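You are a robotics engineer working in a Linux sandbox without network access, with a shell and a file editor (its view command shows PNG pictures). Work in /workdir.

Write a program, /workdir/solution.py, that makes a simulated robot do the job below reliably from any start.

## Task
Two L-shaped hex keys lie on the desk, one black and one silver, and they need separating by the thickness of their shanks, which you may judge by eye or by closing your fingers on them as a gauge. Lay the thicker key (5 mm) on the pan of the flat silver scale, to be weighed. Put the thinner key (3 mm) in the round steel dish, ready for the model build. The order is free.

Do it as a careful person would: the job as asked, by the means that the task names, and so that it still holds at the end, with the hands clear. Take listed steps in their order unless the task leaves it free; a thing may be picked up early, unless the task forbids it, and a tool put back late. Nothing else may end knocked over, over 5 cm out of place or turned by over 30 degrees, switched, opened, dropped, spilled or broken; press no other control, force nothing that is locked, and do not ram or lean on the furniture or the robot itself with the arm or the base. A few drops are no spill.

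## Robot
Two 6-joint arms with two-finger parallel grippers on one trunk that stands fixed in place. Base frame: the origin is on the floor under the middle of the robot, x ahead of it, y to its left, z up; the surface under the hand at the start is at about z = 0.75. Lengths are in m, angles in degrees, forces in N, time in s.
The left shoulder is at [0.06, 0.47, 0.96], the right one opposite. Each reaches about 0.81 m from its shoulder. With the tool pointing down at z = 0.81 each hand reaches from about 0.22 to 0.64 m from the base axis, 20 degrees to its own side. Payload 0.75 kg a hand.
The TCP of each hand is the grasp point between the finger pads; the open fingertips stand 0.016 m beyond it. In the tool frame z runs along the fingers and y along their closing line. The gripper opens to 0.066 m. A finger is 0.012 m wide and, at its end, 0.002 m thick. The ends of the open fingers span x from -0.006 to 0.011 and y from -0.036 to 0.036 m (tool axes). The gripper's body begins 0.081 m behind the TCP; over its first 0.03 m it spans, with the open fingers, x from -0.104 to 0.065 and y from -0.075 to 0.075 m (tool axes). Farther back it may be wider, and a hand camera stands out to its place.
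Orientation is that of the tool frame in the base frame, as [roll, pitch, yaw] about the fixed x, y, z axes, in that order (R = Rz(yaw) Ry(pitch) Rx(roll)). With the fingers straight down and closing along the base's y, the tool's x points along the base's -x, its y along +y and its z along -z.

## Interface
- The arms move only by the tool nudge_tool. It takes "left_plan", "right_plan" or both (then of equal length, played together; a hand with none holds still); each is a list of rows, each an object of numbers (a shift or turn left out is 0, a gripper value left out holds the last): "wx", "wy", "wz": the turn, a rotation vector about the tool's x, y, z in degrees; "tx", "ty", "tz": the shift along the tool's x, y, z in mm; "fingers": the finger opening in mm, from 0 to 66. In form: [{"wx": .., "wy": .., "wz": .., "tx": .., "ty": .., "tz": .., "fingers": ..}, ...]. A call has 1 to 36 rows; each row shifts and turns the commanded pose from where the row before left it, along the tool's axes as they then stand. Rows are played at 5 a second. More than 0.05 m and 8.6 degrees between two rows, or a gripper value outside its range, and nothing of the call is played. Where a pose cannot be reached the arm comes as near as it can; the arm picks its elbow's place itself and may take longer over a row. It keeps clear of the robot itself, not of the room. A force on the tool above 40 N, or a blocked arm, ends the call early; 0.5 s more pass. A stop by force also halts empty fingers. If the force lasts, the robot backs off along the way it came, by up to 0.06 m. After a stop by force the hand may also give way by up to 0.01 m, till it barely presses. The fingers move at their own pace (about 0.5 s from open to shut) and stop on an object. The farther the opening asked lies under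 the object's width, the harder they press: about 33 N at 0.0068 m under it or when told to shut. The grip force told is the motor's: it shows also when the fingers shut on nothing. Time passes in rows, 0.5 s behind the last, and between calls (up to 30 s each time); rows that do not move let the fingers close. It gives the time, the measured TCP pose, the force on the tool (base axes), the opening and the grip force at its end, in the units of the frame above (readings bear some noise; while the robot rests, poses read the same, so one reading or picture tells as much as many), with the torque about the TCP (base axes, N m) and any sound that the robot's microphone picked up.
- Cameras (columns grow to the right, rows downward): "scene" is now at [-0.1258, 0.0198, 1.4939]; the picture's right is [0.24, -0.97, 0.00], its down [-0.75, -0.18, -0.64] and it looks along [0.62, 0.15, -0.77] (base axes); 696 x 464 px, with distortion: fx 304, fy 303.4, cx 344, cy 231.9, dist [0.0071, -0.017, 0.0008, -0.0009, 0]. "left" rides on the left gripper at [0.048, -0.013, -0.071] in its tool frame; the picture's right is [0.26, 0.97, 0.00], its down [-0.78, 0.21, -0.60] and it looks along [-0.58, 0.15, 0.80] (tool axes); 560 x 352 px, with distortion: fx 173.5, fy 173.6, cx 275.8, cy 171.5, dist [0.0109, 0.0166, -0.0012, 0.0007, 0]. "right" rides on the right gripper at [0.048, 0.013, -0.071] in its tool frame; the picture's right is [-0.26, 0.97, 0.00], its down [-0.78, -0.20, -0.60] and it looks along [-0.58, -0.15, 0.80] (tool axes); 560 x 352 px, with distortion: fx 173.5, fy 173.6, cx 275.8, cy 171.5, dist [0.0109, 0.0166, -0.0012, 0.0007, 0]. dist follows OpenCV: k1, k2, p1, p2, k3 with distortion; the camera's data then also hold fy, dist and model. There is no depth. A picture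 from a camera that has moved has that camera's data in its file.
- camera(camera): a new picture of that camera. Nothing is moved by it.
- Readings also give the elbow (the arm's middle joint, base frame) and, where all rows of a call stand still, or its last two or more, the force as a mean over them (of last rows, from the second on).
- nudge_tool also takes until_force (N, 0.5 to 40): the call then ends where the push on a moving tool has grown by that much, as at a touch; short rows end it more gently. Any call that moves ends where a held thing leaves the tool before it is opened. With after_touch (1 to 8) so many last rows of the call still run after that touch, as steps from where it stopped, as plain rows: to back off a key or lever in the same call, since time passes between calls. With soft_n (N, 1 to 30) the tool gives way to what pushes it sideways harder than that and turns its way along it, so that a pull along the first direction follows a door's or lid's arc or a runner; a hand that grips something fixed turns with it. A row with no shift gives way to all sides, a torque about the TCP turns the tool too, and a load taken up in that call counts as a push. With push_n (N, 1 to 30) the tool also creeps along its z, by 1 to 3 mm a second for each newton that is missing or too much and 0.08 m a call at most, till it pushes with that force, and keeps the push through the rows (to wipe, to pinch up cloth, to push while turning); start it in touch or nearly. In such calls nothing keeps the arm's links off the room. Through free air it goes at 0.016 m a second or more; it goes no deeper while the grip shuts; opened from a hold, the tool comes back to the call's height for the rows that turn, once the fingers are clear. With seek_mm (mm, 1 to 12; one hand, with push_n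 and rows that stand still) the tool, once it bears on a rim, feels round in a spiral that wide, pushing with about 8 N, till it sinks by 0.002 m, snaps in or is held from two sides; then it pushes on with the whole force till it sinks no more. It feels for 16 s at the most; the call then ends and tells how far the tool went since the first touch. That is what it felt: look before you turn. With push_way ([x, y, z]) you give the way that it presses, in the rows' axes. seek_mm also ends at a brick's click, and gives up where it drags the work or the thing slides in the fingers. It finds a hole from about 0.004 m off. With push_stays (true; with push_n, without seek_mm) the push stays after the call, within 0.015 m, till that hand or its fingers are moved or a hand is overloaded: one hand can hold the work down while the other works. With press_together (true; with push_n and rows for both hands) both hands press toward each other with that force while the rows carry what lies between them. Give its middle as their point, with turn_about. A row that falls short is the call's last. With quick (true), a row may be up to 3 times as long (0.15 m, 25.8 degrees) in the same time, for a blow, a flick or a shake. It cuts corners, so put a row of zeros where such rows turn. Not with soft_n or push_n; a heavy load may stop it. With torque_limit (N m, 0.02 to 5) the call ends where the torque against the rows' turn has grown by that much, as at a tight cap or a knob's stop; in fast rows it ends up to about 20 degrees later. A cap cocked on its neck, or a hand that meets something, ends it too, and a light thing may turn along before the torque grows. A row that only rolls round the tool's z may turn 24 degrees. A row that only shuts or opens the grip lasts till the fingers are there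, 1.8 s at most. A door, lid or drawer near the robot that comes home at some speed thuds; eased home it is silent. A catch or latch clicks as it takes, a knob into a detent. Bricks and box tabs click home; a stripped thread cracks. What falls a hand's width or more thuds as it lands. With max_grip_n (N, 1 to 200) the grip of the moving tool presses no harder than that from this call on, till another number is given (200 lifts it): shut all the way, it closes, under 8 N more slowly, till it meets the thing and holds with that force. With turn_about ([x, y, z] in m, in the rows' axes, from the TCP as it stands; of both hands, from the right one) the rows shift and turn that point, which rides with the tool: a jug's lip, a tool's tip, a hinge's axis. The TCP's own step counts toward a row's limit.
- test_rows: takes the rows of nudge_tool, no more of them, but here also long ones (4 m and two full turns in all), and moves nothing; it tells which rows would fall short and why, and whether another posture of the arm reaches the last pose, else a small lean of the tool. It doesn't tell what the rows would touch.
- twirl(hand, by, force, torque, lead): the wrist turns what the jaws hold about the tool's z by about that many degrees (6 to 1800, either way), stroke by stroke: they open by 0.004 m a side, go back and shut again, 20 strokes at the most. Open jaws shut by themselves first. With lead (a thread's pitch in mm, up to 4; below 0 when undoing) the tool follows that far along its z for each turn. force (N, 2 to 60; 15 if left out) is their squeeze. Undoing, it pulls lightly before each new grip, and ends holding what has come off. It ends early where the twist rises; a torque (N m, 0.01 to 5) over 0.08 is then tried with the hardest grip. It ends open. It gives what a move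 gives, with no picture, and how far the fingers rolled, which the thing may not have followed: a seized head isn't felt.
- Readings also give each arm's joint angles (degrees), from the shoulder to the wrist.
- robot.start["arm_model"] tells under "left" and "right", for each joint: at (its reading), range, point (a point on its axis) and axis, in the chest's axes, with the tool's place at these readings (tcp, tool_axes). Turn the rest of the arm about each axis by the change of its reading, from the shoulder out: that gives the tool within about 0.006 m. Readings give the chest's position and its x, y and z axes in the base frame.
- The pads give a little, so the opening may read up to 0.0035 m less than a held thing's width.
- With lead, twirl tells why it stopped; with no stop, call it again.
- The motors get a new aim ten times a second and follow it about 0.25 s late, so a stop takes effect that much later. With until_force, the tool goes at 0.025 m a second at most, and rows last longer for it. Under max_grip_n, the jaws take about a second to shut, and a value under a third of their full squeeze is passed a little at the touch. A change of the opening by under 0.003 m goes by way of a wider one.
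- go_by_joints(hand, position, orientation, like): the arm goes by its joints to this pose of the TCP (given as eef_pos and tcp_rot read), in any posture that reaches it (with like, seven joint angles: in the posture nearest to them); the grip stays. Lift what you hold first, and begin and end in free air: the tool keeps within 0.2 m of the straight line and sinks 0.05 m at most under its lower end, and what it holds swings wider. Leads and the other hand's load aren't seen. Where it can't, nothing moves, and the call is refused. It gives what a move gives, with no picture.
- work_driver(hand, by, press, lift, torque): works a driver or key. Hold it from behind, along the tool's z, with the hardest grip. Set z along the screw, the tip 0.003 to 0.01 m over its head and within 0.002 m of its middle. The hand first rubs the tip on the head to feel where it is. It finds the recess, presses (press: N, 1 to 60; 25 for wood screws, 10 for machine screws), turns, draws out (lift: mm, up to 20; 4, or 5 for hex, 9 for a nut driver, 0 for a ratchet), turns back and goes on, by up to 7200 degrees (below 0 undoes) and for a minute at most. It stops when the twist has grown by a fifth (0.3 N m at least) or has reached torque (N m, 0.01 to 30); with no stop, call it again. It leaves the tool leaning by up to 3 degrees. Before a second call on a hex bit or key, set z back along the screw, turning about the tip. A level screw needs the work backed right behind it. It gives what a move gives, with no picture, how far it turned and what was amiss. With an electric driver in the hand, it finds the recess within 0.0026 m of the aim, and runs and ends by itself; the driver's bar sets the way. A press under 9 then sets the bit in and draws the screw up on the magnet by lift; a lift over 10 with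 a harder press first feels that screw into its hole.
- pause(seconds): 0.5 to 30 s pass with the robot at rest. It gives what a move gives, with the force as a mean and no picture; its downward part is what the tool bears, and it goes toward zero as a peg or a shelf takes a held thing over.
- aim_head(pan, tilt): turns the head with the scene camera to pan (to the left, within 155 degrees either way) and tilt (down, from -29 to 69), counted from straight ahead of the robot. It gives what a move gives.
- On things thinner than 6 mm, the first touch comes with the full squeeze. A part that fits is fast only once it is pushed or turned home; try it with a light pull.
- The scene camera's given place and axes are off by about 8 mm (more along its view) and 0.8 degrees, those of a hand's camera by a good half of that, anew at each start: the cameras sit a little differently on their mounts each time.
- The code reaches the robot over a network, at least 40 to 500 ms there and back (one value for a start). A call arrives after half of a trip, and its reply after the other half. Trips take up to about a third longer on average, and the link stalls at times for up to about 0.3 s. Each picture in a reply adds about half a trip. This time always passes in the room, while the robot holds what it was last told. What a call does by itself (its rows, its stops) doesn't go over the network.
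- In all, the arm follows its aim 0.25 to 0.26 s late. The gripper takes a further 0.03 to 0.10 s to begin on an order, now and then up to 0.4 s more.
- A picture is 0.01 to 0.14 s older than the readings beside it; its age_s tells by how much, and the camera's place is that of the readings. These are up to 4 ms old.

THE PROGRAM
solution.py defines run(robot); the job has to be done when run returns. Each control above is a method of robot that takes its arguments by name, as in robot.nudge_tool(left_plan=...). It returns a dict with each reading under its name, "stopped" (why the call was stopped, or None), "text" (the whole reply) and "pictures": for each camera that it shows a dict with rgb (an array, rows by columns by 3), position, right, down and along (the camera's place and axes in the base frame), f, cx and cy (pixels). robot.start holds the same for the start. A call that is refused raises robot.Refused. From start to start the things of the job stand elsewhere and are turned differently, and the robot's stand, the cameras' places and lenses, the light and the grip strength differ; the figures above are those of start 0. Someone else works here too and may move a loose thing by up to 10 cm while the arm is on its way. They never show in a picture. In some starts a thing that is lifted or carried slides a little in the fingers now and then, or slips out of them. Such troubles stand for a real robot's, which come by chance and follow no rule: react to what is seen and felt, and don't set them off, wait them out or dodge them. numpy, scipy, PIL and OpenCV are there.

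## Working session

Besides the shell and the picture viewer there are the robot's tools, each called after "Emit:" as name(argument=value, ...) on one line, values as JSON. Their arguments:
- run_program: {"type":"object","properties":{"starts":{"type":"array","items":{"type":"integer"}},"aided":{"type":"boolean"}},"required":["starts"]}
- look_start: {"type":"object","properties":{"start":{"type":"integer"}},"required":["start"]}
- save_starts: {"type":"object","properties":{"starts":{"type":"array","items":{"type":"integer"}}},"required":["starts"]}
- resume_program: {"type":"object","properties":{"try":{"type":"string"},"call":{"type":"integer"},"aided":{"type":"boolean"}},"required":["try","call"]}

Start 0 reads:
time_s: 0.0
left_eef_pos: [0.3434, 0.0868, 1.0103]
left_tcp_rot: [179.3, -0.4, 179.9]
left_wrist_force: [1.1, 1.0, -0.6]
left_ft_torque: [0.02, 0.04, -0.02]
left_gripper_width: 0.066
left_gripper_force: 0.1
left_joint angles: [53.5, 24.6, 0.0, 64.9, 0.0, 91.2, 53.4]
left_elbow: [0.1669, 0.3259, 1.208]
right_eef_pos: [0.3672, -0.2006, 1.0445]
right_tcp_rot: [-179.6, -0.3, -180.0]
right_wrist_force: [-1.1, -1.5, -1.0]
right_ft_torque: [-0.01, -0.05, 0.01]
right_gripper_width: 0.066
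right_gripper_force: 0.1
right_joint angles: [41.3, 9.9, 0.0, 80.3, -0.1, 90.3, 41.2]
right_elbow: [0.1429, -0.397, 1.245]
chest position: [-0.0001, 0.0001, 0.9598]
chest axes: [[1.0, -0.0002, 0.0], [0.0002, 1.0, 0.0], [0.0, 0.0, 1.0]]
head pan, tilt: [13.7, 50.2]
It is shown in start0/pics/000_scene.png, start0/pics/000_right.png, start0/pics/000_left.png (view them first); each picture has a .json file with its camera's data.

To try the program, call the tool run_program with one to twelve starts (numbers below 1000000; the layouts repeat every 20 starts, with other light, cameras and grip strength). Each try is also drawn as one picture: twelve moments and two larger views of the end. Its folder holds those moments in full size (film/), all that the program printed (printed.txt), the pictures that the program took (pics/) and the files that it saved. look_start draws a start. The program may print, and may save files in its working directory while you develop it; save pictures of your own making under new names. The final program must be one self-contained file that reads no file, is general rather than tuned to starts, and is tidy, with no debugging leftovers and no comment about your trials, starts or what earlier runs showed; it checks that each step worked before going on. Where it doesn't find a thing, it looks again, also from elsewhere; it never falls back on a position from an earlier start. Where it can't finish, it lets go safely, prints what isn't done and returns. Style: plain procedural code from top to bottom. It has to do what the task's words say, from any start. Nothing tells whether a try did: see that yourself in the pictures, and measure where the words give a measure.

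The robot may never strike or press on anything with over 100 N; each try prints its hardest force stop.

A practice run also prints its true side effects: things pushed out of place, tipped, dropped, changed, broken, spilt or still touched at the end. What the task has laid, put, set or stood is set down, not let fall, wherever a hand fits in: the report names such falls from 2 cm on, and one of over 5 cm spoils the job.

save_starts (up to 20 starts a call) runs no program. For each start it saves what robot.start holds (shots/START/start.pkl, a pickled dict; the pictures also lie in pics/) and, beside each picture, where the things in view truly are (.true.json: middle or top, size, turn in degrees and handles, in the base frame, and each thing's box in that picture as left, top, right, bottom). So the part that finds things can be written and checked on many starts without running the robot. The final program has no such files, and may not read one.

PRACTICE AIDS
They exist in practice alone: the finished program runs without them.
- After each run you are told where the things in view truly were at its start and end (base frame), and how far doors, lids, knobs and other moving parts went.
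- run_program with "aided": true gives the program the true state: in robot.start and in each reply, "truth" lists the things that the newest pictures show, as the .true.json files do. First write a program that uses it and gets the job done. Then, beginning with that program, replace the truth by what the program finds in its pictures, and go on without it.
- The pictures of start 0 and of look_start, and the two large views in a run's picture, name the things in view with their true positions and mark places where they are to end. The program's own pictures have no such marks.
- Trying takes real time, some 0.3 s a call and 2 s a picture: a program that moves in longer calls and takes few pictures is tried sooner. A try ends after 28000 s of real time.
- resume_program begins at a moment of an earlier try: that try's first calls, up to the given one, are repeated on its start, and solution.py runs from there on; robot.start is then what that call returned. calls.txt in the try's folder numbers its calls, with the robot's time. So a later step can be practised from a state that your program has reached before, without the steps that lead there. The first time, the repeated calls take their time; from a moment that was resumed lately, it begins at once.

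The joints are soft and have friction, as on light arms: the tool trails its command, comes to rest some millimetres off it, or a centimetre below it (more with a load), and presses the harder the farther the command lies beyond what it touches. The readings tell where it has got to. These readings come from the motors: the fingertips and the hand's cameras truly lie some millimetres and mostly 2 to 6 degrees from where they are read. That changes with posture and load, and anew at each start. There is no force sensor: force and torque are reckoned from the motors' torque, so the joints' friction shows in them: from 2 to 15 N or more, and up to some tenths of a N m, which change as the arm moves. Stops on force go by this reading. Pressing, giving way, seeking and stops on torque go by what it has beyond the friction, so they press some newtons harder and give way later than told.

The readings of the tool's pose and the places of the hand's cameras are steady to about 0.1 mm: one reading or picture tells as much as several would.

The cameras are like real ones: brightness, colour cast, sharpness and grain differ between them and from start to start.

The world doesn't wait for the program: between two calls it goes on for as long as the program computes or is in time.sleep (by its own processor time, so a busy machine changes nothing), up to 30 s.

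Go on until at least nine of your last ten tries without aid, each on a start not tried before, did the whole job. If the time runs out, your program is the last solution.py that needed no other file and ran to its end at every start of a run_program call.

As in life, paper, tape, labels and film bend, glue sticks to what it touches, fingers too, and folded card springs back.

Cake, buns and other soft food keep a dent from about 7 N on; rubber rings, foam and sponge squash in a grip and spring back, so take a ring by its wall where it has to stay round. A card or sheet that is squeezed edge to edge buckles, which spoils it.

```bash
cd /workdir; ls -laR . | head -50; cat start0/pics/*.json; nproc; python3 -V
```

```text
.:
total 16
drwxr-xr-x  4 agent agent 4096 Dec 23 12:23 .
drwxr-xr-x 22 root  root  4096 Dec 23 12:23 ..
drwxr-xr-x  2 agent agent 4096 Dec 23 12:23 pics
drwxr-xr-x  3 agent agent 4096 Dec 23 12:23 start0

./pics:
total 8
drwxr-xr-x 2 agent agent 4096 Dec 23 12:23 .
drwxr-xr-x 4 agent agent 4096 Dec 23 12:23 ..

./start0:
total 12
drwxr-xr-x 3 agent agent 4096 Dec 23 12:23 .
drwxr-xr-x 4 agent agent 4096 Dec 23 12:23 ..
drwxr-xr-x 2 agent agent 4096 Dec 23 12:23 pics

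./start0/pics:
total 1032
drwxr-xr-x 2 agent agent   4096 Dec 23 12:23 .
drwxr-xr-x 3 agent agent   4096 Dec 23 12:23 ..
-rw-r--r-- 1 agent agent    274 Jan  1  1970 000_left.json
-rw-r--r-- 1 agent agent 279303 Jan  1  1970 000_left.png
-rw-r--r-- 1 agent agent    278 Jan  1  1970 000_right.json
-rw-r--r-- 1 agent agent 280838 Jan  1  1970 000_right.png
-rw-r--r-- 1 agent agent    276 Jan  1  1970 000_scene.json
-rw-r--r-- 1 agent agent 468438 Jan  1  1970 000_scene.png
{"position": [0.2953, 0.0729, 1.0817], "right": [-0.2542, 0.967, 0.0142], "down": [0.7805, 0.1964, 0.5936], "along": [0.5713, 0.162, -0.8046], "f": 173.5, "cx": 275.8, "cy": 171.5, "fy": 173.6, "dist": [0.0109, 0.0166, -0.0012, 0.0007, 0], "model": "radial", "age_s": 0.094}{"position": [0.3199, -0.1881, 1.1151], "right": [0.256, 0.9667, -0.0072], "down": [0.7787, -0.2018, 0.5941], "along": [0.5728, -0.1577, -0.8044], "f": 173.5, "cx": 275.8, "cy": 171.5, "fy": 173.6, "dist": [0.0109, 0.0166, -0.0012, 0.0007, 0], "model": "radial", "age_s": 0.094}{"position": [-0.1258, 0.0198, 1.4939], "right": [0.2362, -0.9717, 0.0], "down": [-0.7462, -0.1814, -0.6405], "along": [0.6223, 0.1513, -0.768], "f": 304.0, "cx": 344.0, "cy": 231.9, "fy": 303.4, "dist": [0.0071, -0.017, 0.0008, -0.0009, 0], "model": "radial", "age_s": 0.111}2
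Python 3.13.15
```

View /workdir/start0/pics/000_scene.png

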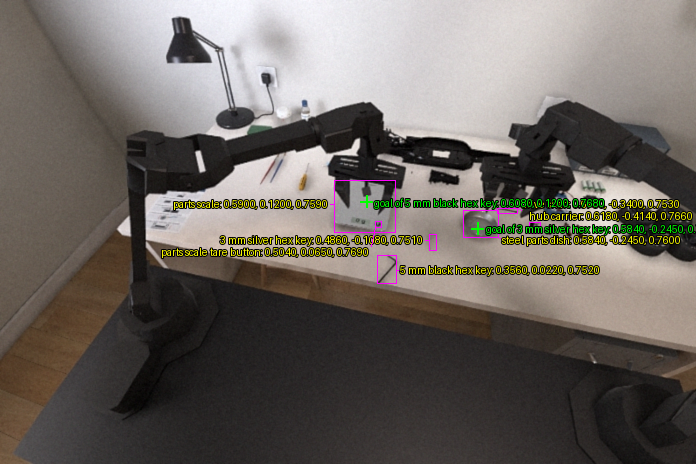

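View /workdir/start0/pics/000_right.png

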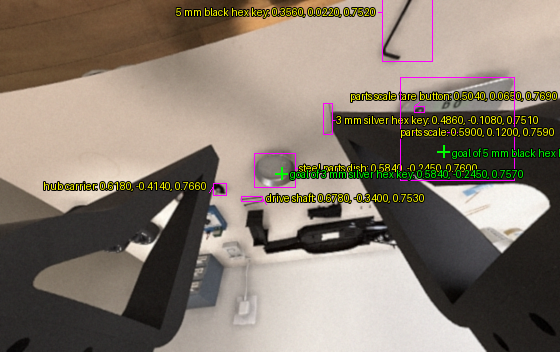

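View /workdir/start0/pics/000_left.png

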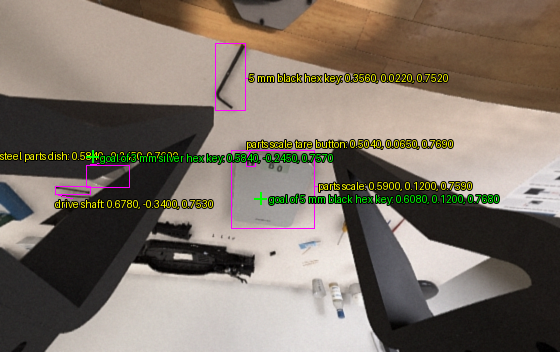

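Emit:
save_starts(starts=[0,1,2,3,4,5,6,7,8,9,10,11,12,13,14,15,16,17,18,19])

```text
shots/0: start.pkl, pics/000_scene.true.json, pics/000_right.true.json, pics/000_left.true.json
shots/1: start.pkl, pics/000_scene.true.json, pics/000_right.true.json, pics/000_left.true.json
shots/2: start.pkl, pics/000_scene.true.json, pics/000_right.true.json, pics/000_left.true.json
shots/3: start.pkl, pics/000_scene.true.json, pics/000_right.true.json, pics/000_left.true.json
shots/4: start.pkl, pics/000_scene.true.json, pics/000_right.true.json, pics/000_left.true.json
shots/5: start.pkl, pics/000_scene.true.json, pics/000_right.true.json, pics/000_left.true.json
shots/6: start.pkl, pics/000_scene.true.json, pics/000_right.true.json, pics/000_left.true.json
shots/7: start.pkl, pics/000_scene.true.json, pics/000_right.true.json, pics/000_left.true.json
shots/8: start.pkl, pics/000_scene.true.json, pics/000_right.true.json, pics/000_left.true.json
shots/9: start.pkl, pics/000_scene.true.json, pics/000_right.true.json, pics/000_left.true.json
shots/10: start.pkl, pics/000_scene.true.json, pics/000_right.true.json, pics/000_left.true.json
shots/11: start.pkl, pics/000_scene.true.json, pics/000_right.true.json, pics/000_left.true.json
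shots/12: start.pkl, pics/000_scene.true.json, pics/000_right.true.json, pics/000_left.true.json
shots/13: start.pkl, pics/000_scene.true.json, pics/000_right.true.json, pics/000_left.true.json
shots/14: start.pkl, pics/000_scene.true.json, pics/000_right.true.json, pics/000_left.true.json
shots/15: start.pkl, pics/000_scene.true.json, pics/000_right.true.json, pics/000_left.true.json
shots/16: start.pkl, pics/000_scene.true.json, pics/000_right.true.json, pics/000_left.true.json
shots/17: start.pkl, pics/000_scene.true.json, pics/000_right.true.json, pics/000_left.true.json
shots/18: start.pkl, pics/000_scene.true.json, pics/000_right.true.json, pics/000_left.true.json
shots/19: start.pkl, pics/000_scene.true.json, pics/000_right.true.json, pics/000_left.true.json
```

```bash
cd /workdir; ls shots/0 shots/0/pics; cat shots/0/pics/000_scene.true.json; python3 -c "
import pickle
s=pickle.load(open('shots/0/start.pkl','rb'))
for k,v in s.items():
    if k=='pictures':
        for c,p in v.items(): print(c,{a:(b if a!='rgb' else b.shape) for a,b in p.items()})
    else: print(k,repr(v))
"; pip list 2>/dev/null
```

```text
shots/0:
pics
start.pkl

shots/0/pics:
000_left.json
000_left.png
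000_left.true.json
000_right.json
000_right.png
000_right.true.json
000_scene.json
000_scene.png
000_scene.true.json
{"time_s": 0.0, "things": [{"name": "5 mm black hex key", "centre": [0.356, 0.022, 0.752], "size": [0.095, 0.036, 0.005], "yaw": -27.0, "tilt": 0, "foot_top_z": [0.75, 0.755], "handles": [[0.341, 0.013, 0.752]], "box": [377, 255, 396, 283]}, {"name": "parts scale pan", "top": [0.608, 0.12, 0.768], "size": [0.146, 0.14], "yaw": -90.0}, {"name": "3 mm silver hex key", "centre": [0.486, -0.108, 0.751], "size": [0.065, 0.023, 0.003], "yaw": -175.0, "tilt": 0, "foot_top_z": [0.75, 0.753], "box": [429, 234, 436, 250]}, {"name": "steel parts dish", "centre": [0.584, -0.245, 0.76], "size": [0.104, 0.101, 0.021], "yaw": -78.0, "tilt": 0, "foot_top_z": [0.75, 0.771], "box": [463, 210, 498, 237]}, {"name": "parts scale tare button", "centre": [0.504, 0.065, 0.769], "handles": [[0.504, 0.065, 0.771]], "moves": "slides", "axis": [0.0, 0.0, -1.0], "now": -0.0, "shut_open": [0.0, 0.002], "box": [375, 221, 381, 227]}, {"name": "parts scale", "centre": [0.59, 0.12, 0.759], "size": [0.17, 0.22, 0.018], "yaw": -90.0, "tilt": 0, "foot_top_z": [0.75, 0.768], "box": [334, 180, 395, 232]}, {"name": "hub carrier", "centre": [0.618, -0.414, 0.766], "size": [0.02, 0.046, 0.033], "yaw": -70.0, "tilt": 0, "foot_top_z": [0.75, 0.783], "box": [529, 222, 540, 233]}, {"name": "drive shaft", "centre": [0.678, -0.34, 0.753], "size": [0.064, 0.01, 0.006], "yaw": -94.0, "tilt": 0, "foot_top_z": [0.75, 0.756], "box": [497, 208, 517, 213]}]}stopped None
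text 'time_s: 0.0\nleft_eef_pos: [0.3434, 0.0868, 1.0103]\nleft_tcp_rot: [179.3, -0.4, 179.9]\nleft_wrist_force: [1.1, 1.0, -0.6]\nleft_ft_torque: [0.02, 0.04, -0.02]\nleft_gripper_width: 0.066\nleft_gripper_force: 0.1\nleft_joint angles: [53.5, 24.6, 0.0, 64.9, 0.0, 91.2, 53.4]\nleft_elbow: [0.1669, 0.3259, 1.208]\nright_eef_pos: [0.3672, -0.2006, 1.0445]\nright_tcp_rot: [-179.6, -0.3, -180.0]\nright_wrist_force: [-1.1, -1.5, -1.0]\nright_ft_torque: [-0.01, -0.05, 0.01]\nright_gripper_width: 0.066\nright_gripper_force: 0.1\nright_joint angles: [41.3, 9.9, 0.0, 80.3, -0.1, 90.3, 41.2]\nright_elbow: [0.1429, -0.397, 1.245]\nchest position: [-0.0001, 0.0001, 0.9598]\nchest axes: [[1.0, -0.0002, 0.0], [0.0002, 1.0, 0.0], [0.0, 0.0, 1.0]]\nhead pan, tilt: [13.7, 50.2]'
time_s 0.0
left_eef_pos [0.3434, 0.0868, 1.0103]
left_tcp_rot [179.3, -0.4, 179.9]
left_wrist_force [1.1, 1.0, -0.6]
left_ft_torque [0.02, 0.04, -0.02]
left_gripper_width 0.066
left_gripper_force 0.1
left_joint angles [53.5, 24.6, 0.0, 64.9, 0.0, 91.2, 53.4]
left_elbow [0.1669, 0.3259, 1.208]
right_eef_pos [0.3672, -0.2006, 1.0445]
right_tcp_rot [-179.6, -0.3, -180.0]
right_wrist_force [-1.1, -1.5, -1.0]
right_ft_torque [-0.01, -0.05, 0.01]
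right_gripper_width 0.066
right_gripper_force 0.1
right_joint angles [41.3, 9.9, 0.0, 80.3, -0.1, 90.3, 41.2]
right_elbow [0.1429, -0.397, 1.245]
chest position [-0.0001, 0.0001, 0.9598]
chest axes [[1.0, -0.0002, 0.0], [0.0002, 1.0, 0.0], [0.0, 0.0, 1.0]]
head pan, tilt [13.7, 50.2]
scene {'position': array([-0.1258,  0.0198,  1.4939]), 'right': array([ 0.2362, -0.9717,  0.    ]), 'down': array([-0.7462, -0.1814, -0.6405]), 'along': array([ 0.6223,  0.1513, -0.768 ]), 'f': 304.0, 'cx': 344.0, 'cy': 231.9, 'fy': 303.4, 'dist': array([ 0.0071, -0.017 ,  0.0008, -0.0009,  0.    ]), 'model': 'radial', 'age_s': 0.111, 'rgb': (464, 696, 3)}
right {'position': array([ 0.3199, -0.1881,  1.1151]), 'right': array([ 0.256 ,  0.9667, -0.0072]), 'down': array([ 0.7787, -0.2018,  0.5941]), 'along': array([ 0.5728, -0.1577, -0.8044]), 'f': 173.5, 'cx': 275.8, 'cy': 171.5, 'fy': 173.6, 'dist': array([ 0.0109,  0.0166, -0.0012,  0.0007,  0.    ]), 'model': 'radial', 'age_s': 0.094, 'rgb': (352, 560, 3)}
left {'position': array([0.2953, 0.0729, 1.0817]), 'right': array([-0.2542,  0.967 ,  0.0142]), 'down': array([0.7805, 0.1964, 0.5936]), 'along': array([ 0.5713,  0.162 , -0.8046]), 'f': 173.5, 'cx': 275.8, 'cy': 171.5, 'fy': 173.6, 'dist': array([ 0.0109,  0.0166, -0.0012,  0.0007,  0.    ]), 'model': 'radial', 'age_s': 0.094, 'rgb': (352, 560, 3)}
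arm_model {'left': {'at': [53.53, 24.64, 0.0, 64.94, -0.01, 91.25, 53.42], 'range': [[-175.0, 175.0], [-104.0, 70.0], [0.0, 0.0], [2.0, 178.0], [-175.0, 175.0], [-105.0, 126.0], [-175.0, 175.0]], 'point': [[0.06, 0.47, -0.048], [0.06, 0.47, 0.0], [0.06, 0.47, 0.0], [0.1665, 0.3259, 0.2479], [0.2854, 0.1651, 0.2493], [0.3448, 0.0846, 0.2501], [0.3439, 0.0859, 0.1453]], 'axis': [[0.0, 0.0, -1.0], [0.8042, 0.5944, 0.0], [0.0, 0.0, 0.0], [0.8042, 0.5944, 0.0], [-0.5944, 0.8042, -0.0073], [0.8042, 0.5944, 0.0001], [0.0085, -0.0116, 0.9999]], 'slides': [False, False, False, False, False, False, False], 'tcp': [0.3432, 0.087, 0.0503], 'tool_axes': [[-1.0, 0.0011, 0.0077], [0.0012, 0.9999, 0.0116], [-0.0077, 0.0116, -0.9999]]}, 'right': {'at': [41.32, 9.92, 0.0, 80.28, -0.06, 90.34, 41.22], 'range': [[-175.0, 175.0], [-104.0, 70.0], [0.0, 0.0], [2.0, 178.0], [-175.0, 175.0], [-105.0, 126.0], [-175.0, 175.0]], 'point': [[0.06, -0.47, -0.0481], [0.06, -0.47, 0.0], [0.06, -0.47, 0.0], [0.1429, -0.3972, 0.2853], [0.2931, -0.2651, 0.2846], [0.3682, -0.1991, 0.2842], [0.3675, -0.1998, 0.1795]], 'axis': [[0.0, 0.0, 1.0], [-0.6602, 0.7511, 0.0], [0.0, 0.0, 0.0], [-0.6602, 0.7511, 0.0], [0.7511, 0.6602, -0.0035], [-0.6602, 0.7511, -0.0011], [-0.0064, -0.0071, -1.0]], 'slides': [False, False, False, False, False, False, False], 'tcp': [0.367, -0.2005, 0.0845], 'tool_axes': [[-1.0, -0.0008, 0.0056], [-0.0008, 1.0, -0.0071], [-0.0056, -0.0071, -1.0]]}}
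```

```bash
cd /workdir; python3 -c "
import json,pickle
for i in range(20):
    d={}
    for c in ['scene','left','right']:
        t=json.load(open(f'shots/{i}/pics/000_{c}.true.json'))
        if i==0 and c=='scene': print(type(t))
        for o in (t if isinstance(t,list) else t['things']):
            d[o['name']]=o
    s=pickle.load(open(f'shots/{i}/start.pkl','rb'))
    print(i,s['left_eef_pos'],s['right_eef_pos'],s.get('head pan, tilt'))
    for k,o in d.items():
        print('   ',{a:b for a,b in o.items() if 'box' not in a})
" | head -150
```

```text
<class 'dict'>
0 [0.3434, 0.0868, 1.0103] [0.3672, -0.2006, 1.0445] [13.7, 50.2]
    {'name': '5 mm black hex key', 'centre': [0.356, 0.022, 0.752], 'size': [0.095, 0.036, 0.005], 'yaw': -27.0, 'tilt': 0, 'foot_top_z': [0.75, 0.755], 'handles': [[0.341, 0.013, 0.752]]}
    {'name': 'parts scale pan', 'top': [0.608, 0.12, 0.768], 'size': [0.146, 0.14], 'yaw': -90.0}
    {'name': '3 mm silver hex key', 'centre': [0.486, -0.108, 0.751], 'size': [0.065, 0.023, 0.003], 'yaw': -175.0, 'tilt': 0, 'foot_top_z': [0.75, 0.753]}
    {'name': 'steel parts dish', 'centre': [0.584, -0.245, 0.76], 'size': [0.104, 0.101, 0.021], 'yaw': -78.0, 'tilt': 0, 'foot_top_z': [0.75, 0.771]}
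    {'name': 'parts scale tare button', 'centre': [0.504, 0.065, 0.769], 'handles': [[0.504, 0.065, 0.771]], 'moves': 'slides', 'axis': [0.0, 0.0, -1.0], 'now': -0.0, 'shut_open': [0.0, 0.002]}
    {'name': 'parts scale', 'centre': [0.59, 0.12, 0.759], 'size': [0.17, 0.22, 0.018], 'yaw': -90.0, 'tilt': 0, 'foot_top_z': [0.75, 0.768]}
    {'name': 'hub carrier', 'centre': [0.618, -0.414, 0.766], 'size': [0.02, 0.046, 0.033], 'yaw': -70.0, 'tilt': 0, 'foot_top_z': [0.75, 0.783]}
    {'name': 'drive shaft', 'centre': [0.678, -0.34, 0.753], 'size': [0.064, 0.01, 0.006], 'yaw': -94.0, 'tilt': 0, 'foot_top_z': [0.75, 0.756]}
1 [0.3218, 0.1479, 1.0169] [0.2781, -0.0829, 1.0451] [2.4, 52.3]
    {'name': '5 mm black hex key', 'centre': [0.246, 0.159, 0.752], 'size': [0.095, 0.036, 0.005], 'yaw': -133.0, 'tilt': 0, 'foot_top_z': [0.75, 0.755], 'handles': [[0.241, 0.176, 0.752]]}
    {'name': 'parts scale pan', 'top': [0.508, 0.17, 0.768], 'size': [0.146, 0.14], 'yaw': -90.0}
    {'name': '3 mm silver hex key', 'centre': [0.392, -0.078, 0.751], 'size': [0.065, 0.023, 0.003], 'yaw': 28.0, 'tilt': 0, 'foot_top_z': [0.75, 0.753]}
    {'name': 'steel parts dish', 'centre': [0.494, -0.142, 0.76], 'size': [0.104, 0.101, 0.021], 'yaw': -75.0, 'tilt': 0, 'foot_top_z': [0.75, 0.771]}
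    {'name': 'parts scale tare button', 'centre': [0.404, 0.115, 0.769], 'handles': [[0.404, 0.115, 0.771]], 'moves': 'slides', 'axis': [0.0, 0.0, -1.0], 'now': -0.0, 'shut_open': [0.0, 0.002]}
    {'name': 'parts scale', 'centre': [0.49, 0.17, 0.759], 'size': [0.17, 0.22, 0.018], 'yaw': -90.0, 'tilt': 0, 'foot_top_z': [0.75, 0.768]}
    {'name': 'small screwdriver', 'centre': [0.585, 0.414, 0.758], 'size': [0.148, 0.019, 0.017], 'yaw': 7.0, 'tilt': 0, 'foot_top_z': [0.75, 0.767]}
2 [0.3666, 0.202, 1.0445] [0.3294, -0.1298, 1.0348] [4.5, 45.5]
    {'name': '5 mm black hex key', 'centre': [0.336, 0.236, 0.752], 'size': [0.095, 0.036, 0.005], 'yaw': 123.0, 'tilt': 0, 'foot_top_z': [0.75, 0.755], 'handles': [[0.354, 0.236, 0.752]]}
    {'name': 'parts scale pan', 'top': [0.558, 0.12, 0.768], 'size': [0.146, 0.14], 'yaw': -90.0}
    {'name': '3 mm silver hex key', 'centre': [0.384, -0.097, 0.751], 'size': [0.065, 0.023, 0.003], 'yaw': 108.0, 'tilt': 0, 'foot_top_z': [0.75, 0.753]}
    {'name': 'steel parts dish', 'centre': [0.526, -0.078, 0.76], 'size': [0.104, 0.101, 0.021], 'yaw': 172.0, 'tilt': 0, 'foot_top_z': [0.75, 0.771]}
    {'name': 'parts scale tare button', 'centre': [0.454, 0.065, 0.769], 'handles': [[0.454, 0.065, 0.771]], 'moves': 'slides', 'axis': [0.0, 0.0, -1.0], 'now': -0.0, 'shut_open': [0.0, 0.002]}
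    {'name': 'parts scale', 'centre': [0.54, 0.12, 0.759], 'size': [0.17, 0.22, 0.018], 'yaw': -90.0, 'tilt': 0, 'foot_top_z': [0.75, 0.768]}
    {'name': 'small screwdriver', 'centre': [0.636, 0.364, 0.758], 'size': [0.148, 0.019, 0.017], 'yaw': 7.0, 'tilt': 0, 'foot_top_z': [0.75, 0.767]}
3 [0.2812, 0.0733, 1.077] [0.4221, -0.2228, 0.9812] [15.2, 50.5]
    {'name': '5 mm black hex key', 'centre': [0.37, -0.019, 0.752], 'size': [0.095, 0.036, 0.005], 'yaw': 147.0, 'tilt': 0, 'foot_top_z': [0.75, 0.755], 'handles': [[0.386, -0.012, 0.752]]}
    {'name': 'parts scale pan', 'top': [0.558, 0.12, 0.768], 'size': [0.146, 0.14], 'yaw': -90.0}
    {'name': '3 mm silver hex key', 'centre': [0.384, -0.189, 0.751], 'size': [0.065, 0.023, 0.003], 'yaw': -161.0, 'tilt': 0, 'foot_top_z': [0.75, 0.753]}
    {'name': 'steel parts dish', 'centre': [0.537, -0.137, 0.76], 'size': [0.104, 0.101, 0.021], 'yaw': -121.0, 'tilt': 0, 'foot_top_z': [0.75, 0.771]}
    {'name': 'hub carrier', 'centre': [0.567, -0.462, 0.766], 'size': [0.02, 0.046, 0.033], 'yaw': -120.0, 'tilt': 0, 'foot_top_z': [0.75, 0.783]}
    {'name': 'drive shaft', 'centre': [0.65, -0.34, 0.753], 'size': [0.064, 0.01, 0.006], 'yaw': -84.0, 'tilt': 0, 'foot_top_z': [0.75, 0.756]}
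    {'name': 'parts scale tare button', 'centre': [0.454, 0.065, 0.769], 'handles': [[0.454, 0.065, 0.771]], 'moves': 'slides', 'axis': [0.0, 0.0, -1.0], 'now': -0.0, 'shut_open': [0.0, 0.002]}
    {'name': 'model rear wing', 'centre': [0.74, -0.35, 0.781], 'size': [0.11, 0.052, 0.062], 'yaw': -6.0, 'tilt': 0, 'foot_top_z': [0.75, 0.812]}
    {'name': 'gearbox cover', 'centre': [0.738, -0.132, 0.761], 'size': [0.083, 0.106, 0.022], 'yaw': 176.0, 'tilt': 0, 'foot_top_z': [0.75, 0.773]}
    {'name': 'model shock absorber', 'centre': [0.567, -0.515, 0.757], 'size': [0.014, 0.035, 0.014], 'yaw': -90.0, 'tilt': 0, 'foot_top_z': [0.75, 0.764]}
    {'name': 'tester switch', 'centre': [0.64, -0.49, 0.78], 'handles': [[0.64, -0.49, 0.782]], 'moves': 'slides', 'axis': [0.0, -1.0, 0.0], 'now': 0.0, 'shut_open': [0.0, 0.01]}
    {'name': 'shock absorber rod', 'centre': [0.592, -0.515, 0.757], 'handles': [[0.608, -0.515, 0.757]], 'moves': 'slides', 'axis': [-1.0, 0.0, 0.0], 'now': -0.0, 'shut_open': [0.0, 0.011]}
    {'name': 'parts scale', 'centre': [0.54, 0.12, 0.759], 'size': [0.17, 0.22, 0.018], 'yaw': -90.0, 'tilt': 0, 'foot_top_z': [0.75, 0.768]}
    {'name': 'tester knob', 'centre': [0.67, -0.495, 0.782], 'moves': 'turns', 'axis': [0.0, 0.0, -1.0], 'pivot': [0.67, -0.495, 0.776], 'now': 45.0, 'shut_open': [0.0, 135.0]}
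4 [0.3383, 0.2871, 1.0298] [0.3501, -0.0525, 1.011] [11.9, 43.1]
    {'name': '5 mm black hex key', 'centre': [0.302, 0.241, 0.752], 'size': [0.095, 0.036, 0.005], 'yaw': -178.0, 'tilt': 0, 'foot_top_z': [0.75, 0.755], 'handles': [[0.311, 0.256, 0.752]]}
    {'name': 'parts scale pan', 'top': [0.508, 0.17, 0.768], 'size': [0.146, 0.14], 'yaw': -90.0}
    {'name': '3 mm silver hex key', 'centre': [0.315, 0.003, 0.751], 'size': [0.065, 0.023, 0.003], 'yaw': -129.0, 'tilt': 0, 'foot_top_z': [0.75, 0.753]}
    {'name': 'steel parts dish', 'centre': [0.463, 0.006, 0.76], 'size': [0.104, 0.101, 0.021], 'yaw': 170.0, 'tilt': 0, 'foot_top_z': [0.75, 0.771]}
    {'name': 'steel washer', 'centre': [0.489, 0.005, 0.755], 'size': [0.011, 0.013, 0.001], 'yaw': -150.0, 'tilt': 0, 'foot_top_z': [0.754, 0.755]}
    {'name': 'parts scale tare button', 'centre': [0.404, 0.115, 0.769], 'handles': [[0.404, 0.115, 0.771]], 'moves': 'slides', 'axis': [0.0, 0.0, -1.0], 'now': -0.0, 'shut_open': [0.0, 0.002]}
    {'name': 'parts scale', 'centre': [0.49, 0.17, 0.759], 'size': [0.17, 0.22, 0.018], 'yaw': -90.0, 'tilt': 0, 'foot_top_z': [0.75, 0.768]}
    {'name': 'small screwdriver', 'centre': [0.585, 0.414, 0.758], 'size': [0.148, 0.019, 0.017], 'yaw': 7.0, 'tilt': 0, 'foot_top_z': [0.75, 0.767]}
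    {'name': 'gearbox cover', 'centre': [0.688, -0.082, 0.761], 'size': [0.083, 0.106, 0.022], 'yaw': 176.0, 'tilt': 0, 'foot_top_z': [0.75, 0.773]}
    {'name': 'drive shaft', 'centre': [0.6, -0.29, 0.753], 'size': [0.064, 0.01, 0.006], 'yaw': -84.0, 'tilt': 0, 'foot_top_z': [0.75, 0.756]}
    {'name': 'thread lock tube', 'centre': [0.679, 0.338, 0.756], 'size': [0.022, 0.014, 0.07], 'yaw': 39.0, 'tilt': 86, 'foot_top_z': [0.744, 0.769]}
    {'name': 'hub carrier', 'centre': [0.518, -0.364, 0.766], 'size': [0.02, 0.046, 0.033], 'yaw': -70.0, 'tilt': 0, 'foot_top_z': [0.75, 0.783]}
5 [0.3465, 0.0713, 0.9935] [0.3477, -0.2324, 1.0424] [10.1, 42.6]
    {'name': '5 mm black hex key', 'centre': [0.411, 0.042, 0.752], 'size': [0.095, 0.036, 0.005], 'yaw': 50.0, 'tilt': 0, 'foot_top_z': [0.75, 0.755], 'handles': [[0.416, 0.025, 0.752]]}
    {'name': 'parts scale pan', 'top': [0.608, 0.07, 0.768], 'size': [0.146, 0.14], 'yaw': -90.0}
    {'name': '3 mm silver hex key', 'centre': [0.462, -0.268, 0.751], 'size': [0.065, 0.023, 0.003], 'yaw': 165.0, 'tilt': 0, 'foot_top_z': [0.75, 0.753]}
    {'name': 'steel parts dish', 'centre': [0.475, -0.126, 0.76], 'size': [0.104, 0.101, 0.021], 'yaw': -140.0, 'tilt': 0, 'foot_top_z': [0.75, 0.771]}
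    {'name': 'parts scale tare button', 'centre': [0.504, 0.015, 0.769], 'handles': [[0.504, 0.015, 0.771]], 'moves': 'slides', 'axis': [0.0, 0.0, -1.0], 'now': -0.0, 'shut_open': [0.0, 0.002]}
    {'name': 'parts scale', 'centre': [0.59, 0.07, 0.759], 'size': [0.17, 0.22, 0.018], 'yaw': -90.0, 'tilt': 0, 'foot_top_z': [0.75, 0.768]}
    {'name': 'small screwdriver', 'centre': [0.685, 0.314, 0.758], 'size': [0.148, 0.019, 0.017], 'yaw': 7.0, 'tilt': 0, 'foot_top_z': [0.75, 0.767]}
6 [0.3419, 0.0917, 1.0228] [0.386, -0.2306, 0.9834] [-22.4, 51.9]
    {'name': '5 mm black hex key', 'centre': [0.33, -0.026, 0.752], 'size': [0.095, 0.036, 0.005], 'yaw': -99.0, 'tilt': 0, 'foot_top_z': [0.75, 0.755], 'handles': [[0.317, -0.014, 0.752]]}
    {'name': 'parts scale pan', 'top': [0.508, 0.07, 0.768], 'size': [0.146, 0.14], 'yaw': -90.0}
    {'name': '3 mm silver hex key', 'centre': [0.376, -0.181, 0.751], 'size': [0.065, 0.023, 0.003], 'yaw': 71.0, 'tilt': 0, 'foot_top_z': [0.75, 0.753]}
    {'name': 'steel parts dish', 'centre': [0.504, -0.169, 0.76], 'size': [0.104, 0.101, 0.021], 'yaw': -109.0, 'tilt': 0, 'foot_top_z': [0.75, 0.771]}
    {'name': 'parts scale tare button', 'centre': [0.404, 0.015, 0.769], 'handles': [[0.404, 0.015, 0.771]], 'moves': 'slides', 'axis': [0.0, 0.0, -1.0], 'now': -0.0, 'shut_open': [0.0, 0.002]}
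    {'name': 'steel washer', 'centre': [0.528, -0.154, 0.755], 'size': [0.011, 0.013, 0.001], 'yaw': -109.0, 'tilt': 0, 'foot_top_z': [0.754, 0.755]}
    {'name': 'parts scale', 'centre': [0.49, 0.07, 0.759], 'size': [0.17, 0.22, 0.018], 'yaw': -90.0, 'tilt': 0, 'foot_top_z': [0.75, 0.768]}
    {'name': 'drive shaft', 'centre': [0.6, -0.39, 0.753], 'size': [0.064, 0.01, 0.006], 'yaw': -84.0, 'tilt': 0, 'foot_top_z': [0.75, 0.756]}
    {'name': 'hub carrier', 'centre': [0.517, -0.512, 0.766], 'size': [0.02, 0.046, 0.033], 'yaw': -120.0, 'tilt': 0, 'foot_top_z': [0.75, 0.783]}
    {'name': 'gearbox cover', 'centre': [0.688, -0.182, 0.761], 'size': [0.083, 0.106, 0.022], 'yaw': 176.0, 'tilt': 0, 'foot_top_z': [0.75, 0.773]}
    {'name': 'small screwdriver', 'centre': [0.585, 0.314, 0.758], 'size': [0.148, 0.019, 0.017], 'yaw': 7.0, 'tilt': 0, 'foot_top_z': [0.75, 0.767]}
    {'name': 'model rear wing', 'centre': [0.69, -0.4, 0.781], 'size': [0.11, 0.052, 0.062], 'yaw': -6.0, 'tilt': 0, 'foot_top_z': [0.75, 0.812]}
    {'name': 'model shock absorber', 'centre': [0.516, -0.565, 0.757], 'size': [0.014, 0.035, 0.014], 'yaw': -90.0, 'tilt': 0, 'foot_top_z': [0.75, 0.764]}
    {'name': 'tester knob', 'centre': [0.62, -0.545, 0.782], 'moves': 'turns', 'axis': [0.0, 0.0, -1.0], 'pivot': [0.62, -0.545, 0.776], 'now': 45.0, 'shut_open': [0.0, 135.0]}
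7 [0.3506, 0.0475, 0.9835] [0.366, -0.2024, 1.0138] [-8.8, 58.3]
    {'name': '5 mm black hex key', 'centre': [0.369, -0.01, 0.752], 'size': [0.095, 0.036, 0.005], 'yaw': 150.0, 'tilt': 0, 'foot_top_z': [0.75, 0.755], 'handles': [[0.385, -0.002, 0.752]]}
    {'name': 'parts scale pan', 'top': [0.608, 0.07, 0.768], 'size': [0.146, 0.14], 'yaw': -90.0}
    {'name': '3 mm silver hex key', 'centre': [0.391, -0.172, 0.751], 'size': [0.065, 0.023, 0.003], 'yaw': -141.0, 'tilt': 0, 'foot_top_z': [0.75, 0.753]}
    {'name': 'steel parts dish', 'centre': [0.54, -0.259, 0.76], 'size': [0.104, 0.101, 0.021], 'yaw': -137.0, 'tilt': 0, 'foot_top_z': [0.75, 0.771]}
    {'name': 'parts scale tare button', 'centre': [0.504, 0.015, 0.769], 'handles': [[0.504, 0.015, 0.771]], 'moves': 'slides', 'axis': [0.0, 0.0, -1.0], 'now': -0.0, 'shut_open': [0.0, 0.002]}
    {'name': 'parts scale', 'centre': [0.59, 0.07, 0.759], 'size': [0.17, 0.22, 0.018], 'yaw': -90.0, 'tilt': 0, 'foot_top_z': [0.75, 0.768]}
    {'name': 'hub carrier', 'centre': [0.618, -0.464, 0.766], 'size': [0.02, 0.046, 0.033], 'yaw': -70.0, 'tilt': 0, 'foot_top_z': [0.75, 0.783]}
8 [0.2798, 0.0741, 1.0555] [0.3771, -0.2603, 1.0407] [0.2, 62.7]
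    {'name': '5 mm black hex key', 'centre': [0.3, 0.048, 0.752], 'size': [0.095, 0.036, 0.005], 'yaw': 56.0, 'tilt': 0, 'foot_top_z': [0.75, 0.755], 'handles': [[0.307, 0.032, 0.752]]}
    {'name': 'parts scale pan', 'top': [0.558, 0.07, 0.768], 'size': [0.146, 0.14], 'yaw': -90.0}
    {'name': '3 mm silver hex key', 'centre': [0.433, -0.26, 0.751], 'size': [0.065, 0.023, 0.003], 'yaw': -34.0, 'tilt': 0, 'foot_top_z': [0.75, 0.753]}
    {'name': 'steel parts dish', 'centre': [0.427, -0.096, 0.76], 'size': [0.104, 0.101, 0.021], 'yaw': -109.0, 'tilt': 0, 'foot_top_z': [0.75, 0.771]}
    {'name': 'parts scale tare button', 'centre': [0.454, 0.015, 0.769], 'handles': [[0.454, 0.015, 0.771]], 'moves': 'slides', 'axis': [0.0, 0.0, -1.0], 'now': -0.0, 'shut_open': [0.0, 0.002]}
    {'name': 'steel washer', 'centre': [0.433, -0.071, 0.755], 'size': [0.011, 0.013, 0.001], 'yaw': -69.0, 'tilt': 0, 'foot_top_z': [0.754, 0.755]}
    {'name': 'parts scale', 'centre': [0.54, 0.07, 0.759], 'size': [0.17, 0.22, 0.018], 'yaw': -90.0, 'tilt': 0, 'foot_top_z': [0.75, 0.768]}
    {'name': 'hub carrier', 'centre': [0.567, -0.512, 0.766], 'size': [0.02, 0.046, 0.033], 'yaw': -120.0, 'tilt': 0, 'foot_top_z': [0.75, 0.783]}
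    {'name': 'drive shaft', 'centre': [0.65, -0.39, 0.753], 'size': [0.064, 0.01, 0.006], 'yaw': -84.0, 'tilt': 0, 'foot_top_z': [0.75, 0.756]}
9 [0.4141, 0.2672, 1.0126] [0.2881, -0.0333, 1.0636] [-12.1, 57.9]
    {'name': '5 mm black hex key', 'centre': [0.316, 0.273, 0.752], 'size': [0.095, 0.036, 0.005], 'yaw': -46.0, 'tilt': 0, 'foot_top_z': [0.75, 0.755], 'handles': [[0.299, 0.269, 0.752]]}
    {'name': 'parts scale pan', 'top': [0.508, 0.17, 0.768], 'size': [0.146, 0.14], 'yaw': -90.0}
    {'name': '3 mm silver hex key', 'centre': [0.419, 0.004, 0.751], 'size': [0.065, 0.023, 0.003], 'yaw': 13.0, 'tilt': 0, 'foot_top_z': [0.75, 0.753]}
    {'name': 'steel parts dish', 'centre': [0.482, -0.082, 0.76], 'size': [0.104, 0.101, 0.021], 'yaw': -68.0, 'tilt': 0, 'foot_top_z': [0.75, 0.771]}
    {'name': 'parts scale', 'centre': [0.49, 0.17, 0.759], 'size': [0.17, 0.22, 0.018], 'yaw': -90.0, 'tilt': 0, 'foot_top_z': [0.75, 0.768]}
    {'name': 'parts scale tare button', 'centre': [0.404, 0.115, 0.769], 'handles': [[0.404, 0.115, 0.771]], 'moves': 'slides', 'axis': [0.0, 0.0, -1.0], 'now': -0.0, 'shut_open': [0.0, 0.002]}
    {'name': 'small screwdriver', 'centre': [0.586, 0.414, 0.758], 'size': [0.148, 0.019, 0.017], 'yaw': 7.0, 'tilt': 0, 'foot_top_z': [0.75, 0.767]}
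    {'name': 'steel washer', 'centre': [0.49, -0.055, 0.755], 'size': [0.011, 0.013, 0.001], 'yaw': -68.0, 'tilt': 0, 'foot_top_z': [0.754, 0.755]}
    {'name': 'thread lock tube', 'centre': [0.679, 0.338, 0.756], 'size': [0.022, 0.014, 0.07], 'yaw': 39.0, 'tilt': 86, 'foot_top_z': [0.744, 0.769]}
    {'name': 'art brush', 'centre': [0.6, 0.558, 0.755], 'size': [0.18, 0.009, 0.01], 'yaw': -1.0, 'tilt': 0, 'foot_top_z': [0.75, 0.76]}
    {'name': 'drive cup', 'centre': [0.754, 0.232, 0.756], 'size': [0.012, 0.012, 0.018], 'yaw': 47.0, 'tilt': 90, 'foot_top_z': [0.748, 0.765]}
10 [0.3536, -0.0102, 0.9541] [0.3003, -0.3252, 1.0138] [-25.1, 53.5]
    {'name': '5 mm black hex key', 'centre': [0.326, -0.023, 0.752], 'size': [0.095, 0.036, 0.005], 'yaw': -90.0, 'tilt': 0, 'foot_top_z': [0.75, 0.755], 'handles': [[0.311, -0.014, 0.752]]}
    {'name': 'parts scale pan', 'top': [0.479, -0.239, 0.768], 'size': [0.146, 0.14], 'yaw': -135.0}
    {'name': '3 mm silver hex key', 'centre': [0.257, -0.279, 0.751], 'size': [0.065, 0.023, 0.003], 'yaw': -51.0, 'tilt': 0, 'foot_top_z': [0.75, 0.753]}
    {'name': 'steel parts dish', 'centre': [0.262, -0.432, 0.76], 'size': [0.104, 0.101, 0.021], 'yaw': -179.0, 'tilt': 0, 'foot_top_z': [0.75, 0.771]}
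    {'name': 'parts scale tare button', 'centre': [0.367, -0.204, 0.769], 'handles': [[0.367, -0.204, 0.771]], 'moves': 'slides', 'axis': [0.0, 0.0, -1.0], 'now': -0.0, 'shut_open': [0.0, 0.002]}
    {'name': 'steel washer', 'centre': [0.285, -0.45, 0.755], 'size': [0.011, 0.013, 0.001], 'yaw': -179.0, 'tilt': 0, 'foot_top_z': [0.754, 0.755]}
    {'name': 'parts scale', 'centre': [0.467, -0.226, 0.759], 'size': [0.17, 0.22, 0.018], 'yaw': -135.0, 'tilt': 0, 'foot_top_z': [0.75, 0.768]}
    {'name': 'gearbox cover', 'centre': [0.429, -0.544, 0.761], 'size': [0.083, 0.106, 0.022], 'yaw': 131.0, 'tilt': 0, 'foot_top_z': [0.75, 0.773]}
    {'name': 'small screwdriver', 'centre': [0.707, -0.121, 0.758], 'size': [0.148, 0.019, 0.017], 'yaw': -38.0, 'tilt': 0, 'foot_top_z': [0.75, 0.767]}
    {'name': 'drive shaft', 'centre': [0.219, -0.629, 0.753], 'size': [0.064, 0.01, 0.006], 'yaw': -129.0, 'tilt': 0, 'foot_top_z': [0.75, 0.756]}
    {'name': 'right suspension arm', 'centre': [0.645, -0.476, 0.779], 'handles': [[0.65, -0.42, 0.786]], 'moves': 'turns', 'axis': [0.67, 0.74, -0.02], 'pivot': [0.653, -0.507, 0.769], 'now': -0.0, 'shut_open': [0.0, 22.0]}
    {'name': 'model rear wing', 'centre': [0.276, -0.7, 0.781], 'size': [0.11, 0.052, 0.062], 'yaw': -51.0, 'tilt': 0, 'foot_top_z': [0.75, 0.812]}
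11 [0.3849, 0.1642, 0.9831] [0.3273, -0.1354, 1.0089] [-17.2, 54.8]
    {'name': '5 mm black hex key', 'centre': [0.305, 0.142, 0.752], 'size': [0.095, 0.036, 0.005], 'yaw': -44.0, 'tilt': 0, 'foot_top_z': [0.75, 0.755], 'handles': [[0.288, 0.138, 0.752]]}
    {'name': 'parts scale pan', 'top': [0.558, 0.12, 0.768], 'size': [0.146, 0.14], 'yaw': -90.0}
    {'name': '3 mm silver hex key', 'centre': [0.415, -0.186, 0.751], 'size': [0.065, 0.023, 0.003], 'yaw': 141.0, 'tilt': 0, 'foot_top_z': [0.75, 0.753]}
    {'name': 'steel parts dish', 'centre': [0.545, -0.18, 0.76], 'size': [0.104, 0.101, 0.021], 'yaw': 49.0, 'tilt': 0, 'foot_top_z': [0.75, 0.771]}
    {'name': 'parts scale tare button', 'centre': [0.454, 0.065, 0.769], 'handles': [[0.454, 0.065, 0.771]], 'moves': 'slides', 'axis': [0.0, 0.0, -1.0], 'now': -0.0, 'shut_open': [0.0, 0.002]}
    {'name': 'parts scale', 'centre': [0.54, 0.12, 0.759], 'size': [0.17, 0.22, 0.018], 'yaw': -90.0, 'tilt': 0, 'foot_top_z': [0.75, 0.768]}
    {'name': 'steel washer', 'centre': [0.53, -0.202, 0.755], 'size': [0.011, 0.013, 0.001], 'yaw': 89.0, 'tilt': 0, 'foot_top_z': [0.754, 0.755]}
    {'name': 'small screwdriver', 'centre': [0.635, 0.364, 0.758], 'size': [0.148, 0.019, 0.017], 'yaw': 7.0, 'tilt': 0, 'foot_top_z': [0.75, 0.767]}
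    {'name': 'white cap', 'centre': [0.71, 0.311, 0.758], 'size': [0.009, 0.01, 0.017], 'yaw': 39.0, 'tilt': 86, 'foot_top_z': [0.752, 0.765]}
    {'name': 'thread lock tube', 'centre': [0.729, 0.288, 0.756], 'size': [0.022, 0.014, 0.07], 'yaw': 39.0, 'tilt': 86, 'foot_top_z': [0.744, 0.769]}
    {'name': 'drive shaft', 'centre': [0.628, -0.34, 0.753], 'size': [0.064, 0.01, 0.006], 'yaw': -94.0, 'tilt': 0, 'foot_top_z': [0.75, 0.756]}
    {'name': 'hub carrier', 'centre': [0.568, -0.414, 0.766], 'size': [0.02, 0.046, 0.033], 'yaw': -70.0, 'tilt': 0, 'foot_top_z': [0.75, 0.783]}
12 [0.3411, 0.0933, 0.979] [0.4092, -0.2551, 0.9834] [-8.1, 45.7]
    {'name': '5 mm black hex key', 'centre': [0.351, 0.061, 0.752], 'size': [0.095, 0.036, 0.005], 'yaw': -172.0, 'tilt': 0, 'foot_top_z': [0.75, 0.755], 'handles': [[0.358, 0.077, 0.752]]}
    {'name': 'parts scale pan', 'top': [0.558, 0.12, 0.768], 'size': [0.146, 0.14], 'yaw': -90.0}
    {'name': '3 mm silver hex key', 'centre': [0.417, -0.22, 0.751], 'size': [0.065, 0.023, 0.003], 'yaw': -114.0, 'tilt': 0, 'foot_top_z': [0.75, 0.753]}
    {'name': 'steel parts dish', 'centre': [0.523, -0.139, 0.76], 'size': [0.104, 0.101, 0.021], 'yaw': 117.0, 'tilt': 0, 'foot_top_z': [0.75, 0.771]}
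    {'name': 'parts scale tare button', 'centre': [0.454, 0.065, 0.769], 'handles': [[0.454, 0.065, 0.771]], 'moves': 'slides', 'axis': [0.0, 0.0, -1.0], 'now': -0.0, 'shut_open': [0.0, 0.002]}
    {'name': 'steel washer', 'centre': [0.537, -0.161, 0.755], 'size': [0.011, 0.013, 0.001], 'yaw': 157.0, 'tilt': 0, 'foot_top_z': [0.754, 0.755]}
    {'name': 'parts scale', 'centre': [0.54, 0.12, 0.759], 'size': [0.17, 0.22, 0.018], 'yaw': -90.0, 'tilt': 0, 'foot_top_z': [0.75, 0.768]}
    {'name': 'hub carrier', 'centre': [0.567, -0.461, 0.766], 'size': [0.02, 0.046, 0.033], 'yaw': -120.0, 'tilt': 0, 'foot_top_z': [0.75, 0.783]}
    {'name': 'drive shaft', 'centre': [0.65, -0.34, 0.753], 'size': [0.064, 0.01, 0.006], 'yaw': -84.0, 'tilt': 0, 'foot_top_z': [0.75, 0.756]}
    {'name': 'model shock absorber', 'centre': [0.567, -0.55, 0.757], 'size': [0.014, 0.035, 0.014], 'yaw': -90.0, 'tilt': 0, 'foot_top_z': [0.75, 0.764]}
    {'name': 'model rear wing', 'centre': [0.74, -0.35, 0.781], 'size': [0.11, 0.052, 0.062], 'yaw': -6.0, 'tilt': 0, 'foot_top_z': [0.75, 0.812]}
    {'name': 'tester knob', 'centre': [0.67, -0.495, 0.782], 'moves': 'turns', 'axis': [0.0, 0.0, -1.0], 'pivot': [0.67, -0.495, 0.776], 'now': 45.0, 'shut_open': [0.0, 135.0]}
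13 [0.368, 0.1986, 0.9823] [0.3269, -0.1357, 1.0363] [-4.7, 44.5]
    {'name': '5 mm black hex key', 'centre': [0.353, 0.201, 0.752], 'size': [0.095, 0.036, 0.005], 'yaw': 6.0, 'tilt': 0, 'foot_top_z': [0.75, 0.755], 'handles': [[0.345, 0.185, 0.752]]}
    {'name': 'parts scale pan', 'top': [0.558, 0.17, 0.768], 'size': [0.146, 0.14], 'yaw': -90.0}
    {'name': '3 mm silver hex key', 'centre': [0.425, -0.139, 0.751], 'size': [0.065, 0.023, 0.003], 'yaw': -115.0, 'tilt': 0, 'foot_top_z': [0.75, 0.753]}Exception ignored on flushing sys.stdout:
BrokenPipeError: [Errno 32] Broken pipe
```

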